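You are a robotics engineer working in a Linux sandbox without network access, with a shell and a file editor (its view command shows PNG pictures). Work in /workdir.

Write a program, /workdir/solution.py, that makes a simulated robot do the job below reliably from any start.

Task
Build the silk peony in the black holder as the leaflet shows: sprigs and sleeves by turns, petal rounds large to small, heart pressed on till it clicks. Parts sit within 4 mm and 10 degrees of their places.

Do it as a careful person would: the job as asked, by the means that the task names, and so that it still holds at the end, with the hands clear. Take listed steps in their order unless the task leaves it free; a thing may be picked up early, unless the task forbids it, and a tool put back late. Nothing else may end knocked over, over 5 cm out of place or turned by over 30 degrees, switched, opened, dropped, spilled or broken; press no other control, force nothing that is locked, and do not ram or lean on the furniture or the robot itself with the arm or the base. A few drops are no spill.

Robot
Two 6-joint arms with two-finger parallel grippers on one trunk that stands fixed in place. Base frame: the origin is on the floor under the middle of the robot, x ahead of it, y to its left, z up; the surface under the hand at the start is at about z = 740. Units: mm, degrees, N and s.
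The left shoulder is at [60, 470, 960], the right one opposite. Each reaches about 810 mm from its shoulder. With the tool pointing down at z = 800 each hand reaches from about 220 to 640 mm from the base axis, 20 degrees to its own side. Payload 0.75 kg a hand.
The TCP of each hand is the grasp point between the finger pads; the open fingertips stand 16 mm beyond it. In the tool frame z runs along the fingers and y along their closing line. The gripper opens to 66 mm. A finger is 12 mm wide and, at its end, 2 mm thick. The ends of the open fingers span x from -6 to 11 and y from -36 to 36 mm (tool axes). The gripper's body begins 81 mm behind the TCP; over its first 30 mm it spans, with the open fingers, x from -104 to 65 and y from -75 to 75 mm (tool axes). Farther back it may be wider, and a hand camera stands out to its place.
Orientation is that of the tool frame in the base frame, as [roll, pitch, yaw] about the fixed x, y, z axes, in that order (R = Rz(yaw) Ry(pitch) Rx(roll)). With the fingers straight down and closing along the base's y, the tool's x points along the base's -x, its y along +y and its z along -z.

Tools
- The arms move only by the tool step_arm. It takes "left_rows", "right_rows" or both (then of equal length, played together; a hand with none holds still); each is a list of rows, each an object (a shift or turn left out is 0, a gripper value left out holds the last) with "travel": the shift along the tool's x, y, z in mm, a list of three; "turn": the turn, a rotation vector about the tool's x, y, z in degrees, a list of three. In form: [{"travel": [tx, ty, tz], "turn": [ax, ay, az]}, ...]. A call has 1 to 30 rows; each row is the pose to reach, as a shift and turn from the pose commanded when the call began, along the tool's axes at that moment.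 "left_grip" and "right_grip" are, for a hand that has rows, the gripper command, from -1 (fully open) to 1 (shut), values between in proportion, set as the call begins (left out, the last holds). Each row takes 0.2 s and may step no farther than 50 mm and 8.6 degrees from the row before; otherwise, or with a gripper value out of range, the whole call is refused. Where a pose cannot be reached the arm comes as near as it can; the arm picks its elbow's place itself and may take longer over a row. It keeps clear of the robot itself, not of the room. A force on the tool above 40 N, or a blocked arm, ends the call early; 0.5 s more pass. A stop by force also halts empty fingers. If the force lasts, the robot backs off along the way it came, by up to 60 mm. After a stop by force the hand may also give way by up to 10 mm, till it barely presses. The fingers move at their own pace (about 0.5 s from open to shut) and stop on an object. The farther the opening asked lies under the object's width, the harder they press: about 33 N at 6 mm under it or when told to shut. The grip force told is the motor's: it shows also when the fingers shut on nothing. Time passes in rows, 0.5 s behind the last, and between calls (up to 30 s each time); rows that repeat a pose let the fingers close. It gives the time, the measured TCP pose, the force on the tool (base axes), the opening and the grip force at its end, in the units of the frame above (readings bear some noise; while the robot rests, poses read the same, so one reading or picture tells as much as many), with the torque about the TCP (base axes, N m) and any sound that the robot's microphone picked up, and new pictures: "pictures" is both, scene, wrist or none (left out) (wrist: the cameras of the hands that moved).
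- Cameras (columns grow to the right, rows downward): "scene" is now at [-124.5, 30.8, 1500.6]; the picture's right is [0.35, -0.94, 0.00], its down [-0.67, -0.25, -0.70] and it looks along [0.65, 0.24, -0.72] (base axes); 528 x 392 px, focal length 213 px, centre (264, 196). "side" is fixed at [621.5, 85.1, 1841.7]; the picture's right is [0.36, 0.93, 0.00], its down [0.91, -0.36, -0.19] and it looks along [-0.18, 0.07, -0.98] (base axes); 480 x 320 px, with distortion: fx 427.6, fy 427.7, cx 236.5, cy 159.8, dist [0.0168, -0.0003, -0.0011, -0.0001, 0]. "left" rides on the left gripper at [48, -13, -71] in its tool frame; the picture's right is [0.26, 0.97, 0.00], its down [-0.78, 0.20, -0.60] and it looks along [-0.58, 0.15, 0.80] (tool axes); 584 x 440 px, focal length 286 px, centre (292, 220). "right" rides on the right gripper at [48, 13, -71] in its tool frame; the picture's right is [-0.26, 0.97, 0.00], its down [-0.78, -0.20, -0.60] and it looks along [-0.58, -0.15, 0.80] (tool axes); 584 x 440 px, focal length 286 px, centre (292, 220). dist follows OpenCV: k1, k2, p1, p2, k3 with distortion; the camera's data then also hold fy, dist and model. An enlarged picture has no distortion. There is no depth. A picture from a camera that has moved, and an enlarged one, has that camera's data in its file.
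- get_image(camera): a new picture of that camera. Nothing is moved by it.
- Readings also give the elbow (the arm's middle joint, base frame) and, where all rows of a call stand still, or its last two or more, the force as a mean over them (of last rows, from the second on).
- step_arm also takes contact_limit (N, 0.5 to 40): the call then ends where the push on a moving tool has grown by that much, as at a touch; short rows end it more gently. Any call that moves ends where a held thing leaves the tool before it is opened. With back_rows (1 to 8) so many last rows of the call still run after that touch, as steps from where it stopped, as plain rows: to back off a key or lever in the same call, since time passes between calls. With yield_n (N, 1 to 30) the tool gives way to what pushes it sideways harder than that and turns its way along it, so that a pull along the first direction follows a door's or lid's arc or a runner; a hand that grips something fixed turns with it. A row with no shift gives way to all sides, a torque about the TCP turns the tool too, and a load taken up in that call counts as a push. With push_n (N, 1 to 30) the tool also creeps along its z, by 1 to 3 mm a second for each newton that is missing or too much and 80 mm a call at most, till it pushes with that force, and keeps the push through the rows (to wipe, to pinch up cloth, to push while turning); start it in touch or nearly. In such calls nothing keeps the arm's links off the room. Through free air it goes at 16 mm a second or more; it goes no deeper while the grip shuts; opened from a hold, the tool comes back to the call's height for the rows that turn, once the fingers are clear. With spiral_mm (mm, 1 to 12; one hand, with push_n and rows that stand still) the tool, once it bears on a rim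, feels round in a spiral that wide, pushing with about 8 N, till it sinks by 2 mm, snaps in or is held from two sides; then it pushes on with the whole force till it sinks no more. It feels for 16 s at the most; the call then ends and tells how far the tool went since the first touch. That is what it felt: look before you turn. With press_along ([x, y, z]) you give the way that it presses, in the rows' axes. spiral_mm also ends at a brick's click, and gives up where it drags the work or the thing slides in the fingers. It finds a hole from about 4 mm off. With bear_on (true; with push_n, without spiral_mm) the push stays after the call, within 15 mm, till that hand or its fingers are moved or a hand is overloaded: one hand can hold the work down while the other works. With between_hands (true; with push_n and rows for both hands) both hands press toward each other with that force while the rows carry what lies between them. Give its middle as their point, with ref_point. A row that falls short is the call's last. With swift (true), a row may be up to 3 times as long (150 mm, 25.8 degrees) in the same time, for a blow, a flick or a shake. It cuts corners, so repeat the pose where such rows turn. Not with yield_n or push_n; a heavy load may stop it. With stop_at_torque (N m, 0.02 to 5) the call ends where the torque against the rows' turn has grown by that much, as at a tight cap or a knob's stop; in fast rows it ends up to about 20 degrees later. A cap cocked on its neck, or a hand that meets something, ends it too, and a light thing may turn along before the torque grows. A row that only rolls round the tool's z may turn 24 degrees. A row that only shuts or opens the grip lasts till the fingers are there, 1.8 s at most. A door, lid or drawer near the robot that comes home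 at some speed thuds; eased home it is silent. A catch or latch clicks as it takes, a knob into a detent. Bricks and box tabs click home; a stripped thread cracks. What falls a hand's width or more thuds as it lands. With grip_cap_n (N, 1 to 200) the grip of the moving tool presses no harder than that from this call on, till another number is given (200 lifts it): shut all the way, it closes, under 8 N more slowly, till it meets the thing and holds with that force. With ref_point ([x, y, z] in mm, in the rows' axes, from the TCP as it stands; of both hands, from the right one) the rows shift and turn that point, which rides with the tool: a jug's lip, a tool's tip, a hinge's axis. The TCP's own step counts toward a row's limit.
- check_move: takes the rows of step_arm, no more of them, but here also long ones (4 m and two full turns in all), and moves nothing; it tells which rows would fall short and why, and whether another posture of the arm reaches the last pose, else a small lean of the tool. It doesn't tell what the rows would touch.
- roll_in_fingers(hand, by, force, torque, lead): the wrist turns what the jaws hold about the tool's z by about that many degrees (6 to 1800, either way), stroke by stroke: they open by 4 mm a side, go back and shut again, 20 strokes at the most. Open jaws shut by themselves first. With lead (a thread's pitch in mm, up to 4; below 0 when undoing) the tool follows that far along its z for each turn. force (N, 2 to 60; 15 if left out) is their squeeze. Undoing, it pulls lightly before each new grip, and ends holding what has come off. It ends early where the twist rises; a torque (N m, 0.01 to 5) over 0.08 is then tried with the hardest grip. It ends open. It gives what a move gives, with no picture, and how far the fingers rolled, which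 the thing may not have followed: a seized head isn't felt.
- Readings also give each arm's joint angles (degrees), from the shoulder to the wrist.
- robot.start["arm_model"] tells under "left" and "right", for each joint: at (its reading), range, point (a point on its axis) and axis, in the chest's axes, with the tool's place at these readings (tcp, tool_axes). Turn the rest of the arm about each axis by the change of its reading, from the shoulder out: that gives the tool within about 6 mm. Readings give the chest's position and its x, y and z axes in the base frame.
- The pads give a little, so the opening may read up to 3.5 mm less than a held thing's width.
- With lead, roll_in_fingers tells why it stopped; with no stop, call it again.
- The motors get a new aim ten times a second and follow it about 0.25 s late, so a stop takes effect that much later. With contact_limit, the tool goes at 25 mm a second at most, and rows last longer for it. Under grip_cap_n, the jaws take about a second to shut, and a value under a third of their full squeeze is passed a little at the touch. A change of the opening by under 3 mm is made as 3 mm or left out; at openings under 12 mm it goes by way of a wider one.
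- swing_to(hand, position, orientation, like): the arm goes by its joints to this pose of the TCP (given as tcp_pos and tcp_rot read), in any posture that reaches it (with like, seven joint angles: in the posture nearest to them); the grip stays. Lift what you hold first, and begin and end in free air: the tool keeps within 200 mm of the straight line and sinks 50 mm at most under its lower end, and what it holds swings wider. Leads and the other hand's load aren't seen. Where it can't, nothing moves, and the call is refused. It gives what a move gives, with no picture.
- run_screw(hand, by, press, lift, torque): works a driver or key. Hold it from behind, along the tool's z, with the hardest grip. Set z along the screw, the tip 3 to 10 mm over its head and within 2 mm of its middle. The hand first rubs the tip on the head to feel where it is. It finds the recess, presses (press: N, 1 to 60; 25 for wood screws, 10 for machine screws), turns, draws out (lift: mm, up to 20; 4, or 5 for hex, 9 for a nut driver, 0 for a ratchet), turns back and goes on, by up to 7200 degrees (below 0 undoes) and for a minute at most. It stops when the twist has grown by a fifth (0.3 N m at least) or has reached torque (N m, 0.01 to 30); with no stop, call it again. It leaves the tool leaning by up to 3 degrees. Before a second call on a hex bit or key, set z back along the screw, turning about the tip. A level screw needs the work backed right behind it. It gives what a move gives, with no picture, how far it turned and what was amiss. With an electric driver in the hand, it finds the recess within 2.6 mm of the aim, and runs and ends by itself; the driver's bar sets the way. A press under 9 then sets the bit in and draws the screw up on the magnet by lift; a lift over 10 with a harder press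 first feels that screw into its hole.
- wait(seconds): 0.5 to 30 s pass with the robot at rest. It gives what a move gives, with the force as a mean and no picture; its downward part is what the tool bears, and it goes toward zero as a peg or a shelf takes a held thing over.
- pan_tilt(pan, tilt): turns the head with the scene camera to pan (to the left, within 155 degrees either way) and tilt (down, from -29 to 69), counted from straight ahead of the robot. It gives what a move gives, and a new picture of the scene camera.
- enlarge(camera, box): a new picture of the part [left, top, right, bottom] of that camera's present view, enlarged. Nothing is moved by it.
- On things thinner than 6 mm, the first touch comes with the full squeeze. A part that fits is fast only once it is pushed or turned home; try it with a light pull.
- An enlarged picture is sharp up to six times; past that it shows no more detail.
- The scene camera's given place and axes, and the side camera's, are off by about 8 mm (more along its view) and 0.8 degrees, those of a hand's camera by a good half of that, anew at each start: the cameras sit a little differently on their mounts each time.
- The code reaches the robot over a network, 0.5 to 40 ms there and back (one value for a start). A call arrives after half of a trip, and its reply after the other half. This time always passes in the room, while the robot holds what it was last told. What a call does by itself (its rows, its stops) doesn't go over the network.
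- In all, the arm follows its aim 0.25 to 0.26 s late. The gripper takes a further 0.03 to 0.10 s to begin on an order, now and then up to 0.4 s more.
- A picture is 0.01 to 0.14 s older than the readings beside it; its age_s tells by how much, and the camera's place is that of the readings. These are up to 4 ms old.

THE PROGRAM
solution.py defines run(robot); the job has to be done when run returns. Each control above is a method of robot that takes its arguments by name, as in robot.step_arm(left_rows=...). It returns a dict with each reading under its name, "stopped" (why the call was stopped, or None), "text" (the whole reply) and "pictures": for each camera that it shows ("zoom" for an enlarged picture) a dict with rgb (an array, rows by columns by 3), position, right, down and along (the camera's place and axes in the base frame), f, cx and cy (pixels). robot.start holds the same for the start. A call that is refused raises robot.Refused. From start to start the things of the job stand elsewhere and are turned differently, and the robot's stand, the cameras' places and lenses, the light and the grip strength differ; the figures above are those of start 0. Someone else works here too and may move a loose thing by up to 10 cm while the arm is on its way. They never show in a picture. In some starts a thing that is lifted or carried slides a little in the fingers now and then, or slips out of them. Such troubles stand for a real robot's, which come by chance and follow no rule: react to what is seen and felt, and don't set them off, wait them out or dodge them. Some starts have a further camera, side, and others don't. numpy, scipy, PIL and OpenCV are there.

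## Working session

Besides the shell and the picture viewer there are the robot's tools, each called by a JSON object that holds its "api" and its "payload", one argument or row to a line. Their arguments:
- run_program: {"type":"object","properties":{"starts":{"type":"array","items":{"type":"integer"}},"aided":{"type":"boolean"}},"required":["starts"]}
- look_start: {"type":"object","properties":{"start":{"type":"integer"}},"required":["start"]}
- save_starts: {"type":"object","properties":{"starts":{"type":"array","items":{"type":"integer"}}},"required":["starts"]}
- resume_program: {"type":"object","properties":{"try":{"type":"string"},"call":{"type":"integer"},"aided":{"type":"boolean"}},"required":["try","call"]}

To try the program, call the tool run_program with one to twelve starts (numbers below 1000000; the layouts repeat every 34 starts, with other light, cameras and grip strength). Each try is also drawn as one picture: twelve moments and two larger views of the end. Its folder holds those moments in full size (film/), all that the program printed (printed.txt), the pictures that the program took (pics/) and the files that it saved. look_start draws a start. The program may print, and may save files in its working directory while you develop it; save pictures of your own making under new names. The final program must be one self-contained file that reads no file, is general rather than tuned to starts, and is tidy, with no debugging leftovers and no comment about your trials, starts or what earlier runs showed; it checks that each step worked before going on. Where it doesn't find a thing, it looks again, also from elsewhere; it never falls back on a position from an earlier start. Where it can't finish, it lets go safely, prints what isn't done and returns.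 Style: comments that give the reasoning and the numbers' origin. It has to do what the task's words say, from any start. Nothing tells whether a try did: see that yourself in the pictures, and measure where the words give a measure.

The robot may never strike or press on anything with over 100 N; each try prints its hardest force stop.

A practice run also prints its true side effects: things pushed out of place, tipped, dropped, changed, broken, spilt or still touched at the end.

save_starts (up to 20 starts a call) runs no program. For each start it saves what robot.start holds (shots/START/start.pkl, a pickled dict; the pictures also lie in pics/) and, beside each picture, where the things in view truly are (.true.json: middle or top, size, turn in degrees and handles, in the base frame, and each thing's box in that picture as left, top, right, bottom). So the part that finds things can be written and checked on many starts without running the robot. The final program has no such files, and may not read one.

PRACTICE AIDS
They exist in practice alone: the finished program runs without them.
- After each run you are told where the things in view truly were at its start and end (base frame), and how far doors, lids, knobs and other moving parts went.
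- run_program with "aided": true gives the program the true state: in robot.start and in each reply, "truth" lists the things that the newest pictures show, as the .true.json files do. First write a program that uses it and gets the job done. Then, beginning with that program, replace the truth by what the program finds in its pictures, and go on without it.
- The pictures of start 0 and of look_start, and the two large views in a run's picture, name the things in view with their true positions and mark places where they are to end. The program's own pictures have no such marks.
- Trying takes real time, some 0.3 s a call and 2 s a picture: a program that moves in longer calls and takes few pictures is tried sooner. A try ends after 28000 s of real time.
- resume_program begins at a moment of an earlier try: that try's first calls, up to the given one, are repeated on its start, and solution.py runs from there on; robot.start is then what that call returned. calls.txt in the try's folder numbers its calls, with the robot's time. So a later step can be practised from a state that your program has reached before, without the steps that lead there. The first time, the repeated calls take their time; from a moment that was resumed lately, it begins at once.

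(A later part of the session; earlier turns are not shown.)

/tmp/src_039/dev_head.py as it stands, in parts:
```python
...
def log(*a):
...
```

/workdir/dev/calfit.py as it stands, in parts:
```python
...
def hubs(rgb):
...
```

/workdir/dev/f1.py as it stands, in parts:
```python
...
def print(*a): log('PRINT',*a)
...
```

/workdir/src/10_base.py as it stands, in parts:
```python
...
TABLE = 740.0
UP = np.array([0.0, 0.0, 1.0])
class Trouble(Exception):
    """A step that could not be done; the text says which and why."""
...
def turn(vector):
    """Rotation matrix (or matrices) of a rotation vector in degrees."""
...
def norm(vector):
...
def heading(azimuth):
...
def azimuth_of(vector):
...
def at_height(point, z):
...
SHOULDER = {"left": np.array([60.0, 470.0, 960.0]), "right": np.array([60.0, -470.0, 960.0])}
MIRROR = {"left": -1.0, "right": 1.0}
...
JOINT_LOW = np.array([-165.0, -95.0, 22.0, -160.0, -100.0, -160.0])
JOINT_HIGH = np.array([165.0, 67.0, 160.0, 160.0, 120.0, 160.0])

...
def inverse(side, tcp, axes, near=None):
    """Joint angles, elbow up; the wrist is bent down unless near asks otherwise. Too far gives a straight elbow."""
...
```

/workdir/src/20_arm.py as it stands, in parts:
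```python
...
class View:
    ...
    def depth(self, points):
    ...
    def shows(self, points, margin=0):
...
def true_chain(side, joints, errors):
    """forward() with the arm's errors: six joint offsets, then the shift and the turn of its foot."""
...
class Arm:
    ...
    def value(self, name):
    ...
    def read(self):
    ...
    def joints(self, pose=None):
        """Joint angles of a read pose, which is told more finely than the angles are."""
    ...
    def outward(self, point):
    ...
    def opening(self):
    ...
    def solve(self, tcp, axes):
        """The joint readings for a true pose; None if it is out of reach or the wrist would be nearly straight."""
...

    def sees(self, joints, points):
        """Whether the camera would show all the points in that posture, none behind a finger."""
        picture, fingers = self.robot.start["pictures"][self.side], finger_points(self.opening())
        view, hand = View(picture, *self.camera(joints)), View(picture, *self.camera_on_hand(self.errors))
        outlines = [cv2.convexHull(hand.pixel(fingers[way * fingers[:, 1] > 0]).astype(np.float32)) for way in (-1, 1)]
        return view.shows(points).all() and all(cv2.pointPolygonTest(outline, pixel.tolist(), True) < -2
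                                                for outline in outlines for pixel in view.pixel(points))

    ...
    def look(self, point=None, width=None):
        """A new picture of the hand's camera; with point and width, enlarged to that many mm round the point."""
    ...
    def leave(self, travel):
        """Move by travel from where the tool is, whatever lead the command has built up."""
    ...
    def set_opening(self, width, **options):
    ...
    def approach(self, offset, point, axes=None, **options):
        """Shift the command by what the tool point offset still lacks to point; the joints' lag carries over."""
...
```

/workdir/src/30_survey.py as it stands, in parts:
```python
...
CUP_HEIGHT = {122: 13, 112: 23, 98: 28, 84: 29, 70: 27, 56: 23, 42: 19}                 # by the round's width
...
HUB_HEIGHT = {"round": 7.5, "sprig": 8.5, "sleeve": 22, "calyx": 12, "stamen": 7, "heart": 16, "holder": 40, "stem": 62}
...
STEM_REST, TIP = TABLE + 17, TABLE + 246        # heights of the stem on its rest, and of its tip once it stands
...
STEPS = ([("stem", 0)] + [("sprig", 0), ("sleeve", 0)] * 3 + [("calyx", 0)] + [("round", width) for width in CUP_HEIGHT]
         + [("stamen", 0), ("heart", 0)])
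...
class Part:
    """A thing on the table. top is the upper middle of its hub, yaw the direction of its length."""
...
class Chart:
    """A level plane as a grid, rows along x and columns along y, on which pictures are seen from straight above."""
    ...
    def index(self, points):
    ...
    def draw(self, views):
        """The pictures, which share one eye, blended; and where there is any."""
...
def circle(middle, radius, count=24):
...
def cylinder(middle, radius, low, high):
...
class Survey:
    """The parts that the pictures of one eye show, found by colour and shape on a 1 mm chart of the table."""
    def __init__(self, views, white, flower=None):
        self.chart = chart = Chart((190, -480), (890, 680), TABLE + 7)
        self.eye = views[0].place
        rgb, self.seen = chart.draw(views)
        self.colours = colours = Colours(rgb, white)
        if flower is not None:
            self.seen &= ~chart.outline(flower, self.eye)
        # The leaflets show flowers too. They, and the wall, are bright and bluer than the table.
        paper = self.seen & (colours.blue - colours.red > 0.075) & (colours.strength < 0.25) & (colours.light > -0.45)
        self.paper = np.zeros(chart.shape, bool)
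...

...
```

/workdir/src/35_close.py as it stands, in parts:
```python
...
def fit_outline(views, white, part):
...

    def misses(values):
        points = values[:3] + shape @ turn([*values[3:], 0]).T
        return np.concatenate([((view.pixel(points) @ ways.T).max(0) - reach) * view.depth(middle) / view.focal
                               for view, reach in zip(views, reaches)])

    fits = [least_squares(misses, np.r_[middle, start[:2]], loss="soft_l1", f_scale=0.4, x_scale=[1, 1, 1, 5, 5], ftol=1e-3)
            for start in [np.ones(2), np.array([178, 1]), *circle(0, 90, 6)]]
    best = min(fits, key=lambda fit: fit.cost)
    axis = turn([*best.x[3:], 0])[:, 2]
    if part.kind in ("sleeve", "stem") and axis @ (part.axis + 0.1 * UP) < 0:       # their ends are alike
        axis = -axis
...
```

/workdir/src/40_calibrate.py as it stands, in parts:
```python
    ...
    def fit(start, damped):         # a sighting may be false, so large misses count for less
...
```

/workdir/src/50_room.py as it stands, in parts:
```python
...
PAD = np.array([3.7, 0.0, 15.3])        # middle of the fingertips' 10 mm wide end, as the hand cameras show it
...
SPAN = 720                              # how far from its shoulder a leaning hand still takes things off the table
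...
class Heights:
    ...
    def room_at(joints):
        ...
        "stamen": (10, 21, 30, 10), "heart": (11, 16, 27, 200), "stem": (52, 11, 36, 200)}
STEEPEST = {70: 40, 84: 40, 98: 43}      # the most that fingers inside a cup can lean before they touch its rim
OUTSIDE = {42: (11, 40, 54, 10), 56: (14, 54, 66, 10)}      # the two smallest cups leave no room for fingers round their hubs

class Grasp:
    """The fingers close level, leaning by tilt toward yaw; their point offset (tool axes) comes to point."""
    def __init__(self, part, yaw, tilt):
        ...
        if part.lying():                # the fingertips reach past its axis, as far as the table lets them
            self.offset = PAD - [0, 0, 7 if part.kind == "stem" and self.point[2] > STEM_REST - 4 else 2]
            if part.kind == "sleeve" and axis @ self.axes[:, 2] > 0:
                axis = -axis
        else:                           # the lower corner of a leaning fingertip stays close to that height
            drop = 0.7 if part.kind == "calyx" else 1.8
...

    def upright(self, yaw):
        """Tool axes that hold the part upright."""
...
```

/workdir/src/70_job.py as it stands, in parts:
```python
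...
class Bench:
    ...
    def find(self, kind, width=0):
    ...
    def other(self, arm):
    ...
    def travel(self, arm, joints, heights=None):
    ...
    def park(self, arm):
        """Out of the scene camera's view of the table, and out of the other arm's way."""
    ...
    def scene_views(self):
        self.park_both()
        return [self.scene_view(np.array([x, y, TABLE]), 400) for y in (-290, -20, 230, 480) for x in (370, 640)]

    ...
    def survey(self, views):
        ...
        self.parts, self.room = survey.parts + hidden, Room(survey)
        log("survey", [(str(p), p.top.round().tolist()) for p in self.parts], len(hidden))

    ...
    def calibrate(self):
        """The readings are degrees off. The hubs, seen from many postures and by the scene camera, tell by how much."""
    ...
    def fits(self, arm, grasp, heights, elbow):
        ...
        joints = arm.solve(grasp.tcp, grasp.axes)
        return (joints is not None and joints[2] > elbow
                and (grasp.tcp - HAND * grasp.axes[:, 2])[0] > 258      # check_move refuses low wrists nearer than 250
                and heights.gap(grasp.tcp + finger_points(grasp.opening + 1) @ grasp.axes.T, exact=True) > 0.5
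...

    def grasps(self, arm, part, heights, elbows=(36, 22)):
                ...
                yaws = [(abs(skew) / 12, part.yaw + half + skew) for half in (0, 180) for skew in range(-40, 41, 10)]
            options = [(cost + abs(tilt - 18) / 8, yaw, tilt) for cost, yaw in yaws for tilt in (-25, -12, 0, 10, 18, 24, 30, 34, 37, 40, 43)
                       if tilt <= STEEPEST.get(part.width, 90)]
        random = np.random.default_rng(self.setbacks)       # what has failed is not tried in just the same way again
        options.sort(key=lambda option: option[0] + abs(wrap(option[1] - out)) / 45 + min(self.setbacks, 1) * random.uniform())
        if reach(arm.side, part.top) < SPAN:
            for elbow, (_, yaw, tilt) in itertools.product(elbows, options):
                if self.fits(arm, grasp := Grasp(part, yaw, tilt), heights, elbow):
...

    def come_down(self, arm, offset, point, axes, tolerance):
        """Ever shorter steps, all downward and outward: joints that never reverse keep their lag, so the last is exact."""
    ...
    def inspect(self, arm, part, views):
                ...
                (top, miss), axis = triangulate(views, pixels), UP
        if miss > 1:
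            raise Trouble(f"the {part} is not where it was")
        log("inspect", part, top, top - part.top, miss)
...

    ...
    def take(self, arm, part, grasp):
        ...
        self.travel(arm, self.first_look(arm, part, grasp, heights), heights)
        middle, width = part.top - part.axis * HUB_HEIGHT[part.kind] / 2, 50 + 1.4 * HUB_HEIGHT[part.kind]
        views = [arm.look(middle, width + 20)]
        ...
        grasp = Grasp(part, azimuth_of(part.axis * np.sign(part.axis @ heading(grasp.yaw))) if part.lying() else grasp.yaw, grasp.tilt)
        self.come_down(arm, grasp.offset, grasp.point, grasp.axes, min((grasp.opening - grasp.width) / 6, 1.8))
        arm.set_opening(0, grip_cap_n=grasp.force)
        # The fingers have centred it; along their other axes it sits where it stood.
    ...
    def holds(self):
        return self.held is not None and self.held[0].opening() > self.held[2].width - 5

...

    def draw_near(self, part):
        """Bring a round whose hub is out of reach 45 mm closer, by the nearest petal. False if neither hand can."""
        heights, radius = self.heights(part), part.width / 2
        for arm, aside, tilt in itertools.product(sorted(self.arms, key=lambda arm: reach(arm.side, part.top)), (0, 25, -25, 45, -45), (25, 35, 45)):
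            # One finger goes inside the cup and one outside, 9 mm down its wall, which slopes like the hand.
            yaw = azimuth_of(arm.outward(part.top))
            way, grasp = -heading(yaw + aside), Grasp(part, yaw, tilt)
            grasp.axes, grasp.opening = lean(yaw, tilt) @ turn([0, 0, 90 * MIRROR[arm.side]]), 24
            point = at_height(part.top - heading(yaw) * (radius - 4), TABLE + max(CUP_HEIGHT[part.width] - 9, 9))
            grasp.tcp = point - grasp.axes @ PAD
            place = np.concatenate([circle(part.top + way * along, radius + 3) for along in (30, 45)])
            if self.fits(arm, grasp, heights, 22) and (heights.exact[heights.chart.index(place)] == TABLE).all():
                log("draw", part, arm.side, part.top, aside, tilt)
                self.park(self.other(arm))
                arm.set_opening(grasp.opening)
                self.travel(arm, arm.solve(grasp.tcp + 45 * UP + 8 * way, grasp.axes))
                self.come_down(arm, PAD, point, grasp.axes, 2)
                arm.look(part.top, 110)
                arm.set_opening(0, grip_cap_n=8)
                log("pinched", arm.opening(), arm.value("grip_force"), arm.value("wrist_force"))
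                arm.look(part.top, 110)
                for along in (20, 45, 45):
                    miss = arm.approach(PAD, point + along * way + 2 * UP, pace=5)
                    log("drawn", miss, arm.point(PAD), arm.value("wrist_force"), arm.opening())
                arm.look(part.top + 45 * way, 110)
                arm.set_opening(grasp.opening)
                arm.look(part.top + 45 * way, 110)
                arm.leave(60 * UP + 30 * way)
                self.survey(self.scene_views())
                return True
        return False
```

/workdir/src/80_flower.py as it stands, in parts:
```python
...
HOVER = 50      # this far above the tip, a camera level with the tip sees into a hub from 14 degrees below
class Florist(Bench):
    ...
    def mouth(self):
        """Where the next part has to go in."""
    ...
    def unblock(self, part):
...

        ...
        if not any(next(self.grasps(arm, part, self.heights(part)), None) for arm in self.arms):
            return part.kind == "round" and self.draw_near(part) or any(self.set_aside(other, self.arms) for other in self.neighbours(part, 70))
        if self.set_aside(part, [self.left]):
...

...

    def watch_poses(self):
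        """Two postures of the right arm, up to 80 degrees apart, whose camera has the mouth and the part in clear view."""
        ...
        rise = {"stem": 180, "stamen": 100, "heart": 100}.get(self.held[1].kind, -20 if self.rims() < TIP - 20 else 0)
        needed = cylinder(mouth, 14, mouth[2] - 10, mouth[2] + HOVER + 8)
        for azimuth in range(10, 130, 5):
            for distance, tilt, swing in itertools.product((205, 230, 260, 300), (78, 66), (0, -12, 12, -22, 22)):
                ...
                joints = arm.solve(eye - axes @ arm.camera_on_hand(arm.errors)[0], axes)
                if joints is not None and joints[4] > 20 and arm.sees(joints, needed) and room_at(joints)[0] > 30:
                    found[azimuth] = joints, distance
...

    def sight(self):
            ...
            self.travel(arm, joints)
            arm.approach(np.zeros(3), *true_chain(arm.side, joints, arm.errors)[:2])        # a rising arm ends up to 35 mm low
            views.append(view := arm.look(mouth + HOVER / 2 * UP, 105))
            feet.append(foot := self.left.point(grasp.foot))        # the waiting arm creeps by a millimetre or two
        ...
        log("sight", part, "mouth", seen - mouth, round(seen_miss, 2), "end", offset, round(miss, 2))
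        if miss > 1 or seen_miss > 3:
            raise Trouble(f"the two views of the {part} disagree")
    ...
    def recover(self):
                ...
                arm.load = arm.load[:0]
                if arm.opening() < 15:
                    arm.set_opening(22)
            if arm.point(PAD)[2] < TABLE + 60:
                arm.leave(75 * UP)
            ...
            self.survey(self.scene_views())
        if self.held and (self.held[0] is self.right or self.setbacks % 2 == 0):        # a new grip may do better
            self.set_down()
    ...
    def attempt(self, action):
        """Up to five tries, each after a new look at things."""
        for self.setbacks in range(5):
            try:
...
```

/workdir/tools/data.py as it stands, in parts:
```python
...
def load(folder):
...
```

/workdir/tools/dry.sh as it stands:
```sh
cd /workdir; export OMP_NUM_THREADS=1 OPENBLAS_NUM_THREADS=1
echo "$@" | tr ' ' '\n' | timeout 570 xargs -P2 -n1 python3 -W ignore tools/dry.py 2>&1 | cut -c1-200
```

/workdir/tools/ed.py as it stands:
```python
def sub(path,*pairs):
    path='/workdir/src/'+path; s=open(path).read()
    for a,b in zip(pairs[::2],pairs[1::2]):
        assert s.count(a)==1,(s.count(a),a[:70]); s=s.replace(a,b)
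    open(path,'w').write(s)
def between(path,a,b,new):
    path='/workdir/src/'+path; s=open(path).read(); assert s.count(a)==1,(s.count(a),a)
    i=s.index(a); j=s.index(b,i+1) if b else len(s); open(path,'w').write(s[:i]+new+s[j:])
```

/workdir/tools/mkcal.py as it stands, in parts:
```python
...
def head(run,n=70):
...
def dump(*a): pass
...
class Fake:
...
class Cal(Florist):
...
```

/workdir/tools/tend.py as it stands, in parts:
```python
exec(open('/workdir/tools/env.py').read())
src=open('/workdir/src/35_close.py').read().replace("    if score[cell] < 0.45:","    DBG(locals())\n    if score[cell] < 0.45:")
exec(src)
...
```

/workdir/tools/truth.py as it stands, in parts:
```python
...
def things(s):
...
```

```bash
cd /workdir; cat tools/dry.py tools/env.py tools/truth.py tools/s.sh tools/l.sh; cat tools/mkcal.py; ls states; ls runs | tail -20; df -h /workdir | tail -1
```

```text
# dry.py layouts...: the whole plan on a perfect robot
exec(open('/workdir/tools/env.py').read())
import pickle,time,os,traceback
VERB=os.environ.get('V')
LOG=[]
def log(*a):
    LOG.append(a)
    if VERB and a[0] in('relocate','blocked','TROUBLE','gripped','watch'): print('  ',*a)
def dump(*a): pass
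class Rec: n=0
class Mock:
    Refused=KeyError
    def __init__(s,start): s.start=start; s.r=dict(start,text='heard: snap',stopped=None); s.width=13; s.calls=0
    def set(s,side,p,a):
        q=inverse(side,p,a,np.delete(s.r[side+'_joint angles'],2))
        s.r=dict(s.r); s.r[side+'_tcp_pos']=p; s.r[side+'_tcp_rot']=Rotation.from_matrix(a).as_euler('xyz',degrees=True); s.r[side+'_joint angles']=np.insert(q,2,0)
    def step_arm(s,**k):
        s.calls+=1
        for side in('left','right'):
            if side+'_rows' in k:
                p=np.array(s.r[side+'_tcp_pos']); a=Rotation.from_euler('xyz',s.r[side+'_tcp_rot'],degrees=True).as_matrix(); row=k[side+'_rows'][-1]
                s.set(side,p+a@row['travel'],a@turn(row['turn']))
                if side+'_grip' in k: s.r[side+'_gripper_width']=(1-k[side+'_grip'])*33 or s.width
        return s.r
    def swing_to(s,hand,position,orientation,like):
        s.set(hand,np.array(position),Rotation.from_euler('xyz',orientation,degrees=True).as_matrix()); return s.r
Arm.look=lambda *a:None
class Dry(Florist):
    def press(s,*a): pass
    def inspect(s,arm,part,views):
        if hasattr(part,'lie'):
            part.axis=part.lie; part.top=at_height(part.top,TABLE+HUB_RADIUS[part.kind])+part.axis*HUB_HEIGHT[part.kind]/2; del part.lie
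    def take(s,arm,part,grasp):
        s.robot.width=grasp.width; s.takes+=1; s.tilts.append(grasp.tilt); return super().take(arm,part,grasp)
    def sight(s):
        s.right.set_opening(66)
        for j in s.watch_poses(): s.travel(s.right,j)
        return s.mouth()
    def confirm(s):
        for arm in s.arms: s.park(arm)
    def scene_views(s): s.confirm()
    def survey(s,v): pass
def dry(n):
    global B
    parts,room,start=pickle.load(open(f'/workdir/states/{n}.pkl','rb')); LOG.clear()
    B=Dry(Mock(start)); B.takes=0; B.tilts=[]; B.confirm(); B.parts,B.room=parts,room; t=time.time(); out='ok'
    try:
        while B.done<len(STEPS): B.attempt(B.step)
    except Trouble as e: out=f'FAIL at {B.done}: {e}'
    print(n,out,'takes',B.takes,'draws',sum(a[0]=='draw' for a in LOG),'blocked',sorted({str(a[1])[:5] for a in LOG if a[0]=='blocked'}),'troubles',[str(a[1]) for a in LOG if a[0]=='TROUBLE'][:1],'tilt>33:',sum(t>33 for t in B.tilts),f'{time.time()-t:.0f}s',flush=True)
if __name__=='__main__':
    for n in sys.argv[1:]: dry(n)
import sys,glob; sys.path.insert(0,'/workdir/tools')
from data import *
for f in sorted(glob.glob('/workdir/src/[0-9]*.py')): exec(compile(open(f).read(),f,'exec'))
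np.set_printoptions(precision=2, suppress=True, linewidth=200)
def log(*a): print(*a)
def truths(D):
    T={}
    for r in D:
        for x in r:
            if isinstance(x,dict):
                for t in x.get('truth',[]): T[(t['name'],tuple(t['centre']))]=t
    return list(T.values())
import json, glob
def things(s):
    out={}
    for f in glob.glob(f'/workdir/shots/{s}/pics/*.true.json'):
        for t in json.load(open(f))['things']:
            out[(t['name'],tuple(t['centre']))]=t
    return [out[k] for k in sorted(out)]
# summary of a batch
cd /workdir; for d in runs/$1_*; do echo "== $d: $(grep -c gripped $d/log.txt) grips, last $(grep confirm $d/log.txt | tail -1 | cut -d' ' -f4-)"; grep -E "TROUBLE|Error|Trouble:|DONE|PRINT|HEARD|SHORT|NOT" $d/log.txt | grep -v 'raise ' | cut -c1-${3:-150} | tail -n ${2:-8}; done
cd /workdir; grep -v -e survey -e travel -e calibrated -e '^  *[-0-9]' ${4:+-E -e "$4"} runs/${3:-$(ls runs | tail -1)}/log.txt | cut -c1-${2:-200} | tail -n ${1:-60}
# caches the pictures of the calibration; replays calibrate with the present code
exec(open('/workdir/tools/env.py').read())
import pickle,re
from truth import things
NM={'stem holder':'holder','flower stem':'stem','leaf sprig':'sprig','stem sleeve':'sleeve','calyx':'calyx','petal round':'round','stamen ring':'stamen','flower heart':'heart'}
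def head(run,n=70):
    out=[]
    with open(f'/workdir/runs/{run}/data.pkl','rb') as f:
        while True:
            try: rec=pickle.load(f)
            except EOFError: break
            if rec[0] not in('start','view') and isinstance(rec[1],int) and rec[1]>n: break
            for r in rec:
                if isinstance(r,dict) and 'pictures' in r:
                    for v in r['pictures'].values(): v['rgb']=cv2.imdecode(np.frombuffer(v['rgb'],np.uint8),1)
            out.append(rec)
    return out
def dump(*a): pass
def log(*a): pass
class Fake:
    Refused=KeyError
    def __init__(s,D):
        s.start=D[0][1]; s.D=D; s.k={}
    def nxt(s,name,cam=None):
        L=[r for r in s.D if r[0]==name and (cam is None or r[2]['camera']==cam)]; k=s.k.get((name,cam),0); s.k[name,cam]=k+1
        return dict(L[k][3],text='')
    def pan_tilt(s,**k): return s.nxt('pan_tilt')
    def enlarge(s,**k): return s.nxt('enlarge','scene')
    def get_image(s,camera):
        r=s.nxt('get_image',camera); i=[i for i,x in enumerate(s.D) if x[0]=='get_image' and x[3]['pictures'] is r['pictures']][0]
        s.B.link.reply=[x for x in s.D[:i] if x[0]=='step_arm'][-1][3]
        return r
class Cal(Florist):
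    def travel(s,*a): pass
    def park(s,*a): pass
def calibrated(run):
    F=Fake(head(run)); B=F.B=Cal(F); B.calibrate(); return B
def report(run,B):
    s=int(run.split('start')[1]); kinds=[(p.kind,p.width) for p in B.parts]; want=STEPS+[('holder',0)]
    odd=[(k,kinds.count(k)) for k in set(kinds+want) if kinds.count(k)!=want.count(k)]; E=[]
    for t in things(s%34):
        k=NM.get(t['name']); c=[p for p in B.parts if p.kind==k and (k!='round' or p.width==t['size'][0])]
        if c and k!='stem': E.append((round(min(norm(p.top[:2]-t['centre'][:2]) for p in c),1),k))
    print(run,odd,'median',np.median([e[0] for e in E]).round(1),sorted(E)[-2:],'feet',B.left.errors[6:9],B.right.errors[6:9],flush=True)
if __name__=='__main__':
    _adjust=adjust
    def adjust(arms,scene,parts,sightings):
        global last
        last=[(a.side,a.errors.copy(),a.corners,a.mount) for a in arms],scene,[(p.kind,p.top.copy(),p.width) for p in parts],sightings
        calls.append(last); return _adjust(arms,scene,parts,sightings)
    for run in sys.argv[1:]:
        calls=[]; B=calibrated(run); report(run,B)
        pickle.dump((B.parts,B.room,B.robot.start),open(f'/workdir/states/{int(run.split("start")[1])%34}.pkl','wb'))
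        pickle.dump((calls,B.robot.start),open(f'/workdir/cal/{run}.pkl','wb'))
0.pkl
1.pkl
10.pkl
11.pkl
12.pkl
13.pkl
14.pkl
15.pkl
16.pkl
17.pkl
18.pkl
19.pkl
2.pkl
21.pkl
22.pkl
28.pkl
3.pkl
31.pkl
32.pkl
4.pkl
5.pkl
6.pkl
7.pkl
8.pkl
9.pkl
042_start11
042_start2
042_start22
042_start31
042_start5
043_start11
044_start11
045_start11
046_start11
047_start11
048_start11
049_start11
050_start100
050_start68
050_start70
050_start77
050_start89
050_start90
050_start96
050_start99
/dev/vda        252G  6.0G   76G   8% /
```

```bash
cd /workdir; python3 - <<'E'
import glob,re,numpy as np
rows=[]
for f in sorted(glob.glob('runs/050_*/log.txt')):
    L=open(f).read().split('\n')
    for i,l in enumerate(L):
        m=re.match(r'\d+ \d+s down \[(.*?)\] \[(.*?)\] \[(.*?)\]',l)
        if m:
            miss=np.array(m[1].split(),float); nxt=L[i+1]
            rows.append((f[9:-8],miss,len(m[3].split()),'gripped' in nxt,nxt[:70],m[3]))
g=[r for r in rows if r[3]]
z=np.array([r[1][2] for r in g]); xy=np.array([np.hypot(*r[1][:2]) for r in g])
print(len(g),np.percentile(z,[0,2,10,50,90,98,100]),np.percentile(xy,[50,90,98,100]))
for r in g:
    if abs(r[1][2])>1.8 or np.hypot(*r[1][:2])>2.2: print(r[0],r[1],r[4],'|',r[5])
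p=[r for r in rows if not r[3]]
z=np.array([r[1][2] for r in p]); print(len(p),np.percentile(z,[0,2,10,50,90,98,100]))
E
```

```text
154 [-4.97   -3.7002 -1.151  -0.325   1.258   3.3062  4.43  ] [0.86160623 2.12370999 3.42291022 4.25734659]
start100 [-1.36 -0.75 -2.08] 85 142s gripped 70 mm petal round 0.0 40.85506083102972 37 [-0.63  0.  | 4.  4.5 3.7 4.4 5.1 7.2 7.8 7.2 7.6 6.2
start100 [-1.66  1.41 -2.38] 647 947s gripped calyx 11.3 -62.77946817867477 40 [-0.67  0.   -0.74]  | 6.5 5.3 6.1 7.6 7.7 5.5 7.5 5.  5.9 7.2
start100 [-0.87  1.83 -2.34] 944 1359s gripped 70 mm petal round 0.0 -42.956432846037885 37 [-0.63  | 6.7 5.7 6.9 7.  7.8 7.9 6.  6.5 5.6 3.6
start100 [-1.5   2.29 -1.08] 974 1388s gripped 70 mm petal round 0.0 -73.30961055298967 34 [-0.57   | 5.8 6.2 6.5 6.9 8.2 5.8 7.  5.5 3.5 4.4
start100 [-1.43  4.01 -3.77] 1031 1445s gripped 70 mm petal round 0.0 -87.94074067018825 37 [-0.61  |  4.3  5.5  4.7  6.9  8.6  9.5 10.8
start68 [-2.25  2.82 -2.61] 481 687s gripped sprig 13.8 297.0 18 [-0.33  0.   -0.94] [ 8.64  0.    |  3.6  4.7  3.3  3.1  5.4  7.9  8.6 10.6
start68 [-2.06  2.37 -1.13] 663 926s gripped calyx 11.9 -55.277825271225744 18 [-0.32 -0.   -0.95] | 3.2 4.1 3.8 3.  2.8 4.  6.6 8.  8.5 9.9
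start68 [-3.39  0.59 -1.45] 765 1052s gripped 122 mm petal round 11.9 4.117521919953776 18 [-0.33  | 3.8 4.1 4.2 3.5 3.6 4.8 5.  5.5 7.7 8. 
start68 [-1.42 -0.42 -3.39] 993 1352s gripped 70 mm petal round 0.0 44.50967278669538 40 [-0.68 -0 | 3.9 5.  5.2 5.  5.9 7.5 4.9 7.6 7.4 7.5
start68 [-3.45  1.73 -4.63] 1022 1384s gripped 70 mm petal round 12.4 -13.955484890548902 40 [-0.6 |  4.6  3.9  5.   5.1  7.5  9.2  7.1 11.3
start70 [ 0.23 -1.56  3.91] 523 737s gripped heart 0.0 -61.50403359014795 40 [-0.65 -0.   -0.76] [ | 4.6 5.  4.3 5.2 4.1 5.  3.3 2.7 0.6
start70 [-1.31  1.8  -1.56] 660 919s gripped calyx 11.5 -74.2824717483511 34 [-0.58  0.   -0.82] [ | 5.3 6.5 6.  5.3 5.5 7.6 9.6 6.4 5.5 4.3
start70 [-2.41  1.39 -0.97] 952 1320s gripped 70 mm petal round 11.5 -74.2824717483511 34 [-0.58   | 5.7 6.5 5.2 6.7 7.4 6.6 6.7 5.2 4.6 4.3
start77 [-0.12 -0.07  2.02] 627 808s gripped sleeve 9.6 -65.04509971337757 24 [-0.41  0.   -0.91]  | 4.  4.6 3.4 4.5 3.6 3.7 4.5 3.7 2.5
start77 [0.78 1.47 2.02] 675 878s gripped sprig 13.8 76.0 24 [-0.41 -0.   -0.91] [ 4.09 -0.   1 | 2.5 4.1 3.5 3.1 3.6 5.1
start77 [-1.62  1.79 -0.87] 856 1131s gripped calyx 11.4 -53.8144903774593 24 [-0.42 -0.   -0.91]  | 2.5 4.4 2.7 4.6 4.3 3.4 5.4 5.9 5.7 6.8
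start89 [-0.32  1.35 -4.97] 520 752s gripped sprig 13.9 334.0 24 [-0.42 -0.   -0.91] [ 6.6   0.    | 3.7 2.2 2.5 3.7 5.8 8.8
start89 [ 0.54 -1.21  3.52] 600 863s gripped sleeve 9.9 -55.36708141759369 18 [-0.32 -0.   -0.95]  | 2.7 2.1 2.8 3.5 4.1 3.1 2. 
start89 [ 0.52 -1.11  3.  ] 1028 1465s gripped 56 mm petal round 52.1 -50.69015561379151 18 [-0.32 | 3.  3.7 2.9 3.5 3.3 4.3 4.1 2.7 2. 
start90 [ 1.55 -2.46  4.43] 287 414s gripped sleeve 9.4 -56.01220721604008 18 [-0.32  0.   -0.95]  | 2.8 3.1 3.2 4.  3.8 3.4 3.6
start90 [ 0.17 -1.01  3.09] 412 600s gripped sleeve 9.6 -58.82496698341546 24 [-0.41 -0.   -0.91]  | 4.3 3.5 2.9 3.1 3.5 4.4 3.6 1.5
start90 [-1.63 -0.28 -1.9 ] 731 1050s gripped 122 mm petal round 12.5 -0.6065557879530104 34 [-0.5 | 3.5 5.  4.1 4.2 3.5 5.5 6.9 5.1 6.  4.9
start90 [-2.44  1.61 -2.92] 920 1325s gripped 70 mm petal round 12.3 -20.012570279827372 40 [-0.65 |  5.2  7.   6.4  5.8  6.8  8.9 14.2
start90 [ 0.33 -0.44  3.32] 1169 1670s gripped heart 14.7 -68.44463289466235 37 [-0.61 -0.   -0.79 | 3.4 4.3 4.4 4.6 5.3 3.8 3.6 0.5
start96 [-0.92 -0.97 -3.72] 351 494s gripped sprig 11.5 82.0 18 [-0.32 -0.   -0.95] [ 9.07  0.   2 |  3.9  3.3  4.1  4.7  6.3 10.5
start96 [-1.79 -1.83 -1.34] 546 751s gripped sprig 13.4 352.0 24 [-0.42  0.   -0.91] [ 7.93 -0.    | 3.2 3.5 3.9 3.3 4.2 4.5 6.  5.5 5.7 7. 
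start99 [-0.57 -0.62  3.08] 82 137s gripped stem 18.7 -90.08257338561167 -30 [-0.87  0.   -0.49] [ | -4.9  0.6  3.3  3.2  3.6  3.5  3.5
60 [-10.12    -0.79    -0.705   -0.32     0.311    1.3798   1.61  ]
```

```bash
cd /workdir; cat > /tmp/e.py <<'E'
exec(open('/workdir/tools/ed.py').read())
sub('10_base.py',"JOINT_HIGH = np.array([165.0, 67.0,","JOINT_HIGH = np.array([165.0, 68.5,")
sub('20_arm.py',"""    def sees(self, joints, points):
        \"\"\"Whether the camera would show all the points in that posture, none behind a finger.\"\"\"""",
"""    def sees(self, joints, points, margin=2):
        \"\"\"Whether the camera would show all the points in that posture, so many pixels off its fingers and its edge.\"\"\"""",
"""        return view.shows(points).all() and all(cv2.pointPolygonTest(outline, pixel.tolist(), True) < -2
                                                for outline in outlines for pixel in view.pixel(points))""",
"""        return view.shows(points, margin).all() and all(cv2.pointPolygonTest(outline, pixel.tolist(), True) < -margin
                                                        for outline in outlines for pixel in view.pixel(points))""")
sub('30_survey.py',"Chart((190, -480), (890, 680)","Chart((190, -570), (890, 680)")
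sub('35_close.py',"""    def misses(values):
        points = values[:3] + shape @ turn([*values[3:], 0]).T
        return np.concatenate([((view.pixel(points) @ ways.T).max(0) - reach) * view.depth(middle) / view.focal
                               for view, reach in zip(views, reaches)])

    fits = [least_squares(misses, np.r_[middle, start[:2]], loss="soft_l1", f_scale=0.4, x_scale=[1, 1, 1, 5, 5], ftol=1e-3)
            for start in [np.ones(2), np.array([178, 1]), *circle(0, 90, 6)]]
    best = min(fits, key=lambda fit: fit.cost)
    axis = turn([*best.x[3:], 0])[:, 2]
""","""    def misses(values):             # place, turn, and the arm's play of some 2 mm between the first view and the last
        points, play = values[:3] + shape @ turn([*values[3:5], 0]).T, values[5:]
        return np.concatenate([((view.pixel(points + play * (view is views[0])) @ ways.T).max(0) - reach) * view.depth(middle) / view.focal
                               for view, reach in zip(views, reaches)] + [0.3 * play])

    fits = [least_squares(misses, np.r_[middle, start[:2], 0, 0, 0], loss="soft_l1", f_scale=0.4, x_scale=[1, 1, 1, 5, 5, 1, 1, 1], ftol=1e-3)
            for start in [np.ones(2), np.array([178, 1]), *circle(0, 90, 6)]]
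    best = min(fits, key=lambda fit: fit.cost)
    axis = turn([*best.x[3:5], 0])[:, 2]
""")
sub('50_room.py',"STEEPEST = {70: 40, 84: 40, 98: 43}      # the most that fingers inside a cup can lean before they touch its rim",
"STEEPEST = {70: 30, 84: 34, 98: 40, 122: 55}        # the most that fingers in a cup can lean without touching its rim; else 43",
"OUTSIDE = {42: (11, 40, 54, 10), 56: (14, 54, 66, 10)}      # the two smallest cups leave no room for fingers round their hubs",
"# The two smallest cups leave no room for fingers round their hubs. They are held by the rim, 9 mm up the fingers.\nOUTSIDE = {42: (18, 40, 54, 10), 56: (22, 54, 66, 10)}",
"PAD - [0, 0, 7 if part.kind","PAD - [0, 0, 5 if part.kind",
"""        else:                           # the lower corner""","""        elif part.width in OUTSIDE:
            self.offset = PAD - [0, 0, 9]
        else:                           # the lower corner""")
sub('70_job.py',"for y in (-290, -20, 230, 480)","for y in (-360, -80, 200, 480)",
"""for tilt in (-25, -12, 0, 10, 18, 24, 30, 34, 37, 40, 43)
                       if tilt <= STEEPEST.get(part.width, 90)]""","""for tilt in (-25, -12, 0, 10, 18, 24, *range(28, 56, 3))
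                       if tilt <= STEEPEST.get(part.width, 43)]""",
"if reach(arm.side, part.top) < SPAN:\n            for elbow","if reach(arm.side, part.top) < SPAN + 30:\n            for elbow",
"""(joints is not None and joints[2] > elbow
""","""(joints is not None and joints[2] > elbow and joints[1] < JOINT_HIGH[1] - (elbow - JOINT_LOW[2]) / 4
""",
"        if miss > 1:\n            raise Trouble(f\"the {part} is not where","        if miss > 2.5 or top is None:\n            raise Trouble(f\"the {part} is not where",
"part.axis * HUB_HEIGHT[part.kind] / 2, 50 + 1.4 * HUB_HEIGHT[part.kind]","part.axis * HUB_HEIGHT[part.kind] / 2, max(75, 50 + 1.4 * HUB_HEIGHT[part.kind])",
"""        self.come_down(arm, grasp.offset, grasp.point, grasp.axes, min((grasp.opening - grasp.width) / 6, 1.8))
        arm.set_opening(0,""","""        tolerance = min((grasp.opening - grasp.width) / 6, 1.8)
        if self.come_down(arm, grasp.offset, grasp.point, grasp.axes, tolerance)[2] > 2.2:      # a joint gave way: once more
            arm.leave(45 * UP - 10 * out)
            self.come_down(arm, grasp.offset, grasp.point, grasp.axes, 1.5 * tolerance)
        arm.set_opening(0,""",
"self.held[0].opening() > self.held[2].width - 5","self.held[0].opening() > 4")
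between('70_job.py',"    def draw_near(self, part):",None,'''    def draw_near(self, part):
        """Lift a cup whose hub is out of reach by its nearest petal, and set it down closer. False if neither hand can."""
        heights, radius = self.heights(part), part.width / 2
        for arm, far, aside, tilt in itertools.product(sorted(self.arms, key=lambda arm: reach(arm.side, part.top)),
                                                       (70, 50, 30), (0, 20, -20, 40, -40, 55, -55), (25, 35, 45)):
            # One finger goes inside the cup and one outside, 9 mm down its wall, which slopes like the hand.
            out = arm.outward(part.top)
            way, grasp = -heading(azimuth_of(out) + aside), Grasp(part, azimuth_of(out), tilt)
            grasp.axes, grasp.opening = grasp.axes @ turn([0, 0, 90 * MIRROR[arm.side]]), 24
            point = at_height(part.top - out * (radius - 4), TABLE + CUP_HEIGHT[part.width] - 9)
            grasp.tcp, end = point - grasp.axes @ PAD, copy.copy(grasp)
            end.tcp = grasp.tcp + far * way
            lane = np.concatenate([circle(part.top + way * along, radius + 4) for along in range(20, far + 11, 10)])
            if (heights.exact[heights.chart.index(lane)] == TABLE).all() and all(self.fits(arm, pose, heights, 22) for pose in (grasp, end)):
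                log("draw", part, arm.side, part.top, far, aside, tilt)
                self.park(self.other(arm))
                arm.set_opening(grasp.opening)
                self.travel(arm, arm.solve(grasp.tcp + 45 * UP - 8 * out, grasp.axes))
                self.come_down(arm, PAD, point, grasp.axes, 2)
                arm.set_opening(0, grip_cap_n=8)
                log("pinched", arm.opening(), arm.value("grip_force"), arm.value("wrist_force"))
                dump("x", arm.look(part.top, 110))
                arm.leave(30 * UP - 6 * out)
                arm.approach(PAD, point + far * way + 30 * UP - 8 * out, grasp.axes)
                dump("x", arm.look(part.top + far * way + 20 * UP, 110))
                self.come_down(arm, PAD, point + far * way + UP, grasp.axes, 4)
                arm.set_opening(grasp.opening)
                part.top = part.top + far * way
                dump("x", arm.look(part.top, 110))
                arm.leave(60 * UP - 30 * out)
                return True
        return False


''')
sub('80_flower.py','return part.kind == "round" and self.draw_near(part) or any(','return 0 < part.width < 122 and self.draw_near(part) or any(',
"""        needed = cylinder(mouth, 14, mouth[2] - 10, mouth[2] + HOVER + 8)
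""","",
"""                if joints is not None and joints[4] > 20 and arm.sees(joints, needed) and room_at(joints)[0] > 30:""",
"""                if (joints is not None and joints[1] < 62 and joints[2] > 32 and joints[4] > 20     # a stretched arm sticks
                        and arm.sees(joints, self.lane(), 8) and room_at(joints)[0] > 30):""",
"""    def watch_poses(self):""","""    def lane(self):
        \"\"\"Points round the way from the waiting part to the mouth.\"\"\"
        return np.concatenate([circle(self.mouth() + height * UP, 14, 8) for height in np.linspace(-10, HOVER + 8, 7)])

    def watch_poses(self):""",
"""            arm.approach(np.zeros(3), *true_chain(arm.side, joints, arm.errors)[:2])        # a rising arm ends up to 35 mm low
""","""            for _ in range(4):          # a rising arm ends up to 35 mm low
                miss = arm.approach(np.zeros(3), *true_chain(arm.side, joints, arm.errors)[:2])
                log("watching", miss, arm.sees(arm.joints(), self.lane()))
                if norm(miss) < 12 and arm.sees(arm.joints(), self.lane()):
                    break
""",
"seen_miss > 3","seen_miss > 6",
"""                if arm.opening() < 15:
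                    arm.set_opening(22)
""","""                arm.set_opening(np.clip(arm.opening() + 10, 22, 66))        # it may have shut on something
""",
"(self.held[0] is self.right or self.setbacks % 2 == 0):        # a new grip may do better",
"(self.held[0] is self.right or self.held[1].kind == \"heart\" or self.setbacks % 2 == 0):\n            # A new grip may do better",
"Up to five tries","Up to eight tries","for self.setbacks in range(5)","for self.setbacks in range(8)")
E
python3 /tmp/e.py; sed -i 's/dump("x", \(arm.look(.*)\))$/log("look", \1 and "")/' src/70_job.py; grep -n '"look"' src/70_job.py; grep -n -A3 "A new grip" src/80_flower.py; sh tools/b2.sh dev/f1.py; cat dev/f1.py
```

```text
332:                log("look", arm.look(part.top, 110) and "")
335:                log("look", arm.look(part.top + far * way + 20 * UP, 110) and "")
339:                log("look", arm.look(part.top, 110) and "")
303:            # A new grip may do better
304-            self.set_down()
305-
306-    def step(self):
main=run
def print(*a): log('PRINT',*a)
def run(robot): guarded(main,robot)
```

```bash
cd /workdir; python3 - <<'E'
exec(open('/workdir/tools/ed.py').read())
sub('70_job.py',"18, 24, *range(28, 56, 3))","18, 24, 30, *range(34, 56, 3))")
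sub('80_flower.py',"""        if self.held and (self.held[0] is self.right or self.held[1].kind == "heart" or self.setbacks % 2 == 0):
            # A new grip may do better
""","""        # A new grip may do better, above all on the five-sided heart, which can sit askew in the fingers.
        if self.held and (self.held[0] is self.right or self.held[1].kind == "heart" or self.setbacks % 2 == 0):
""")
E
cat > /tmp/t.py <<'E'
exec(open('/workdir/tools/mkcal.py').read().split("if __name__")[0])
F=Fake(head('050_start96')); B=F.B=Cal(F)
S=[]
_s=Survey.__init__
def init(s,v,*a): _s(s,v,*a); S.append((s,v))
Survey.__init__=init
B.calibrate()
s,v=S[-1]
print([(str(p),p.top.round()) for p in B.parts if p.kind!='round'])
print([(t['name'],t['centre'],t.get('turn')) for t in things(28) if t['name'] in('calyx','leaf sprig','stem sleeve')])
c=Chart((400,-290),(560,-120),TABLE+7,0.25)
rgb,_=c.draw(v)
cv2.imwrite('view/a.png',np.clip(rgb[::-1,::-1,::-1]*1.3,0,255).astype(np.uint8))
E
python3 -W ignore /tmp/t.py
```

```text
[('holder', array([595.,  93., 780.])), ('sprig', array([ 408., -228.,  749.])), ('sprig', array([ 633., -161.,  749.])), ('sprig', array([ 475., -221.,  745.])), ('stem', array([360., 255., 757.])), ('stamen', array([296., 101., 747.])), ('heart', array([ 321., -173.,  756.])), ('sleeve', array([ 324., -361.,  763.])), ('sleeve', array([324., -59., 762.])), ('sleeve', array([440.,  74., 762.])), ('sleeve', array([ 476., -217.,  762.]))]
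[('calyx', [476.0, -206.0, 753.0], None), ('leaf sprig', [412.0, -223.0, 746.0], None), ('leaf sprig', [473.0, -219.0, 746.0], None), ('leaf sprig', [636.0, -153.0, 746.0], None), ('stem sleeve', [327.0, -55.0, 751.0], None), ('stem sleeve', [330.0, -357.0, 751.0], None), ('stem sleeve', [440.0, 79.0, 751.0], None)]
```

View /workdir/view/a.png

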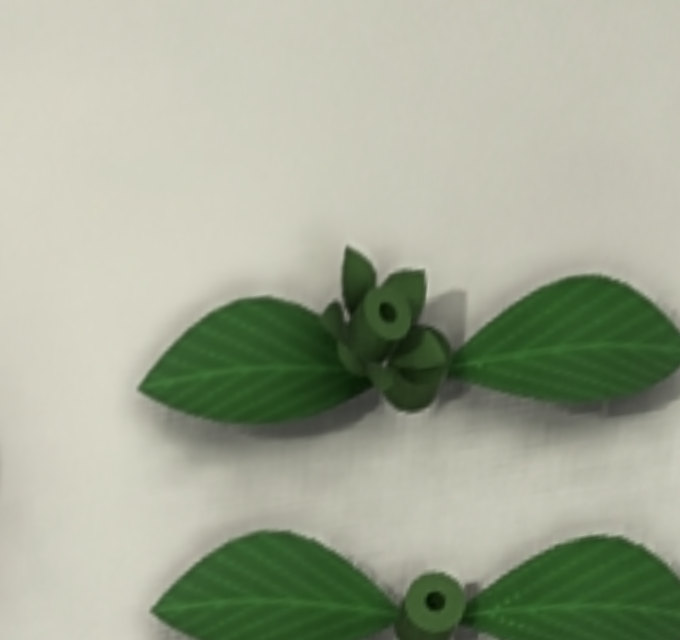

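```bash
cd /workdir; python3 - <<'E'
exec(open('/workdir/tools/ed.py').read())
sub('70_job.py',"""        log("survey",""","""        # A calyx that lies on a sprig shows only in part, and so passes for one sleeve too many.
        sleeves, sprigs = self.find("sleeve"), self.find("sprig")
        if len(sleeves) > STEPS[self.done:].count(("sleeve", 0)) and sprigs and not self.find("calyx"):
            min(sleeves, key=lambda part: min(norm(part.top - sprig.top) for sprig in sprigs)).kind = "calyx"
        log("survey",""")
E
sh tools/b2.sh dev/f1.py; python3 -W ignore tools/mkcal.py 050_start96; sh tools/dry.sh 28 9 0 1 2 3 4 5
```

```text
050_start96 [] median 6.4 [(np.float64(8.6), 'round'), (np.float64(10.6), 'calyx')] feet [ 0.79 -0.58  0.53] [-1.66  1.64 -0.53]
Still running in the background as job /tmp/bash_jobs.1000/c4a3a84f0cdb (pid 10834).
```

```bash
sleep 20; cat /tmp/bash_jobs.1000/c4a3a84f0cdb/stdout
```

```text
050_start96 [] median 6.4 [(np.float64(8.6), 'round'), (np.float64(10.6), 'calyx')] feet [ 0.79 -0.58  0.53] [-1.66  1.64 -0.53]
9 ok takes 23 draws 1 blocked ['70 mm'] troubles [] tilt>33: 2 26s
0 ok takes 24 draws 0 blocked ['42 mm', '70 mm'] troubles [] tilt>33: 5 31s
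1 ok takes 26 draws 1 blocked ['70 mm'] troubles [] tilt>33: 2 30s
2 ok takes 26 draws 0 blocked [] troubles [] tilt>33: 16 34s
3 ok takes 24 draws 0 blocked [] troubles [] tilt>33: 3 36s
4 ok takes 29 draws 0 blocked ['42 mm', 'sleev', 'sprig'] troubles [] tilt>33: 2 73s
5 ok takes 25 draws 0 blocked [] troubles [] tilt>33: 0 27s
```

```bash
cd /workdir; export OMP_NUM_THREADS=1 OPENBLAS_NUM_THREADS=1; (V=1 timeout 150 python3 -u -W ignore tools/dry.py 28 2>&1 | cut -c1-170 | head -70) & sh -c 'echo 6 7 8 10 11 | xargs timeout 170 python3 -W ignore tools/dry.py' ; wait; python3 - <<'E'
exec(open('/workdir/tools/env.py').read())
import pickle
parts,room,start=pickle.load(open('states/28.pkl','rb'))
for p in parts: print(p,p.top.round(),round(reach('left',p.top)),round(reach('right',p.top)))
E
```

```text
6 ok takes 25 draws 0 blocked ['70 mm', 'stame'] troubles [] tilt>33: 1 31s
7 ok takes 26 draws 0 blocked ['84 mm'] troubles [] tilt>33: 2 36s
8 ok takes 27 draws 1 blocked ['70 mm', 'sleev'] troubles [] tilt>33: 2 34s
10 ok takes 24 draws 1 blocked ['70 mm'] troubles [] tilt>33: 5 26s
42 mm petal round [525. -52. 747.] 699 625
112 mm petal round [483. 279. 748.] 464 860
122 mm petal round [755. 428. 748.] 696 1135
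98 mm petal round [479. 442. 747.] 419 1003
56 mm petal round [435. -68. 748.] 655 550
70 mm petal round [625. -40. 748.] 762 710
84 mm petal round [624. 264. 748.] 600 925
holder [595.  93. 780.] 654 776
sprig [ 408. -228.  749.] 780 424
sprig [ 633. -161.  749.] 852 651
sprig [ 475. -221.  745.] 806 484
stem [360. 255. 757.] 369 784
stamen [296. 101. 747.] 439 618
heart [ 321. -173.  756.] 694 395
sleeve [ 324. -361.  763.] 872 286
sleeve [324. -59. 762.] 591 489
sleeve [440.  74. 762.] 548 664
calyx [ 476. -217.  762.] 803 487
```

```bash
cd /workdir; cat > /tmp/t.py <<'E'
exec(open('/workdir/tools/env.py').read())
from truth import things
for n in range(34):
    h=[t for t in things(n) if t['name']=='stem holder'][0]['centre']; tip=at_height(h,TIP); r=reach('left',tip)
    if r<600: continue
    out=azimuth_of(tip-SHOULDER['left']); row=[]
    for tilt in (24,30,34,37):
        g=Grasp(Part('round',[0,0,747.5],width=70),out,tilt); a=g.upright(out)
        row.append([round(inverse('left',tip+z*UP-back*heading(out)-a@g.foot,a)[2]) for z,back in ((60,0),(50,0),(0,0),(60,20))])
    print(n,round(r),row)
E
python3 -W ignore /tmp/t.py; grep -h "gripped \(70\|84\|98\)" runs/0[45]*/log.txt | awk '{print $4,$10,$8}' | sort -k1,1n -k2,2n | awk '{printf "%s/%s:%s  ",$1,$2,$3}'
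```

```text
2 631 [[11, 11, 35, 26], [31, 35, 50, 45], [43, 46, 58, 54], [50, 53, 63, 59]]
10 604 [[33, 37, 52, 46], [49, 52, 62, 58], [57, 59, 68, 65], [62, 64, 73, 69]]
11 603 [[34, 38, 52, 47], [49, 52, 63, 58], [57, 59, 69, 65], [62, 64, 73, 69]]
13 621 [[11, 17, 42, 36], [39, 43, 55, 51], [49, 52, 62, 58], [55, 57, 67, 63]]
14 627 [[11, 11, 38, 30], [35, 39, 52, 48], [46, 49, 60, 56], [52, 55, 64, 61]]
17 624 [[11, 11, 40, 33], [37, 40, 54, 49], [47, 50, 61, 57], [53, 56, 65, 62]]
28 651 [[11, 11, 11, 11], [11, 11, 38, 31], [27, 32, 48, 43], [38, 42, 54, 50]]
31 669 [[11, 11, 11, 11], [11, 11, 11, 11], [11, 11, 36, 29], [16, 26, 44, 40]]
32 642 [[11, 11, 22, 11], [11, 24, 44, 39], [36, 40, 53, 49], [44, 47, 58, 55]]
70/18:11.8  70/18:12.0  70/18:12.2  70/24:11.8  70/30:11.5  70/30:11.7  70/30:11.7  70/30:11.8  70/30:11.8  70/30:12.0  70/30:12.2  70/30:12.2  70/30:12.4  70/34:0.0  70/34:0.0  70/34:0.0  70/34:11.5  70/37:0.0  70/37:0.0  70/37:0.0  70/40:0.0  70/40:12.3  70/40:12.4  84/18:11.7  84/18:12.2  84/18:12.4  84/18:12.4  84/24:12.2  84/24:12.2  84/30:11.6  84/30:12.5  84/34:11.8  84/34:12.2  84/34:12.2  98/18:11.6  98/18:11.7  98/18:11.7  98/18:11.8  98/18:11.9  98/18:12.5  98/30:11.8  98/34:11.8  98/34:12.3  
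```

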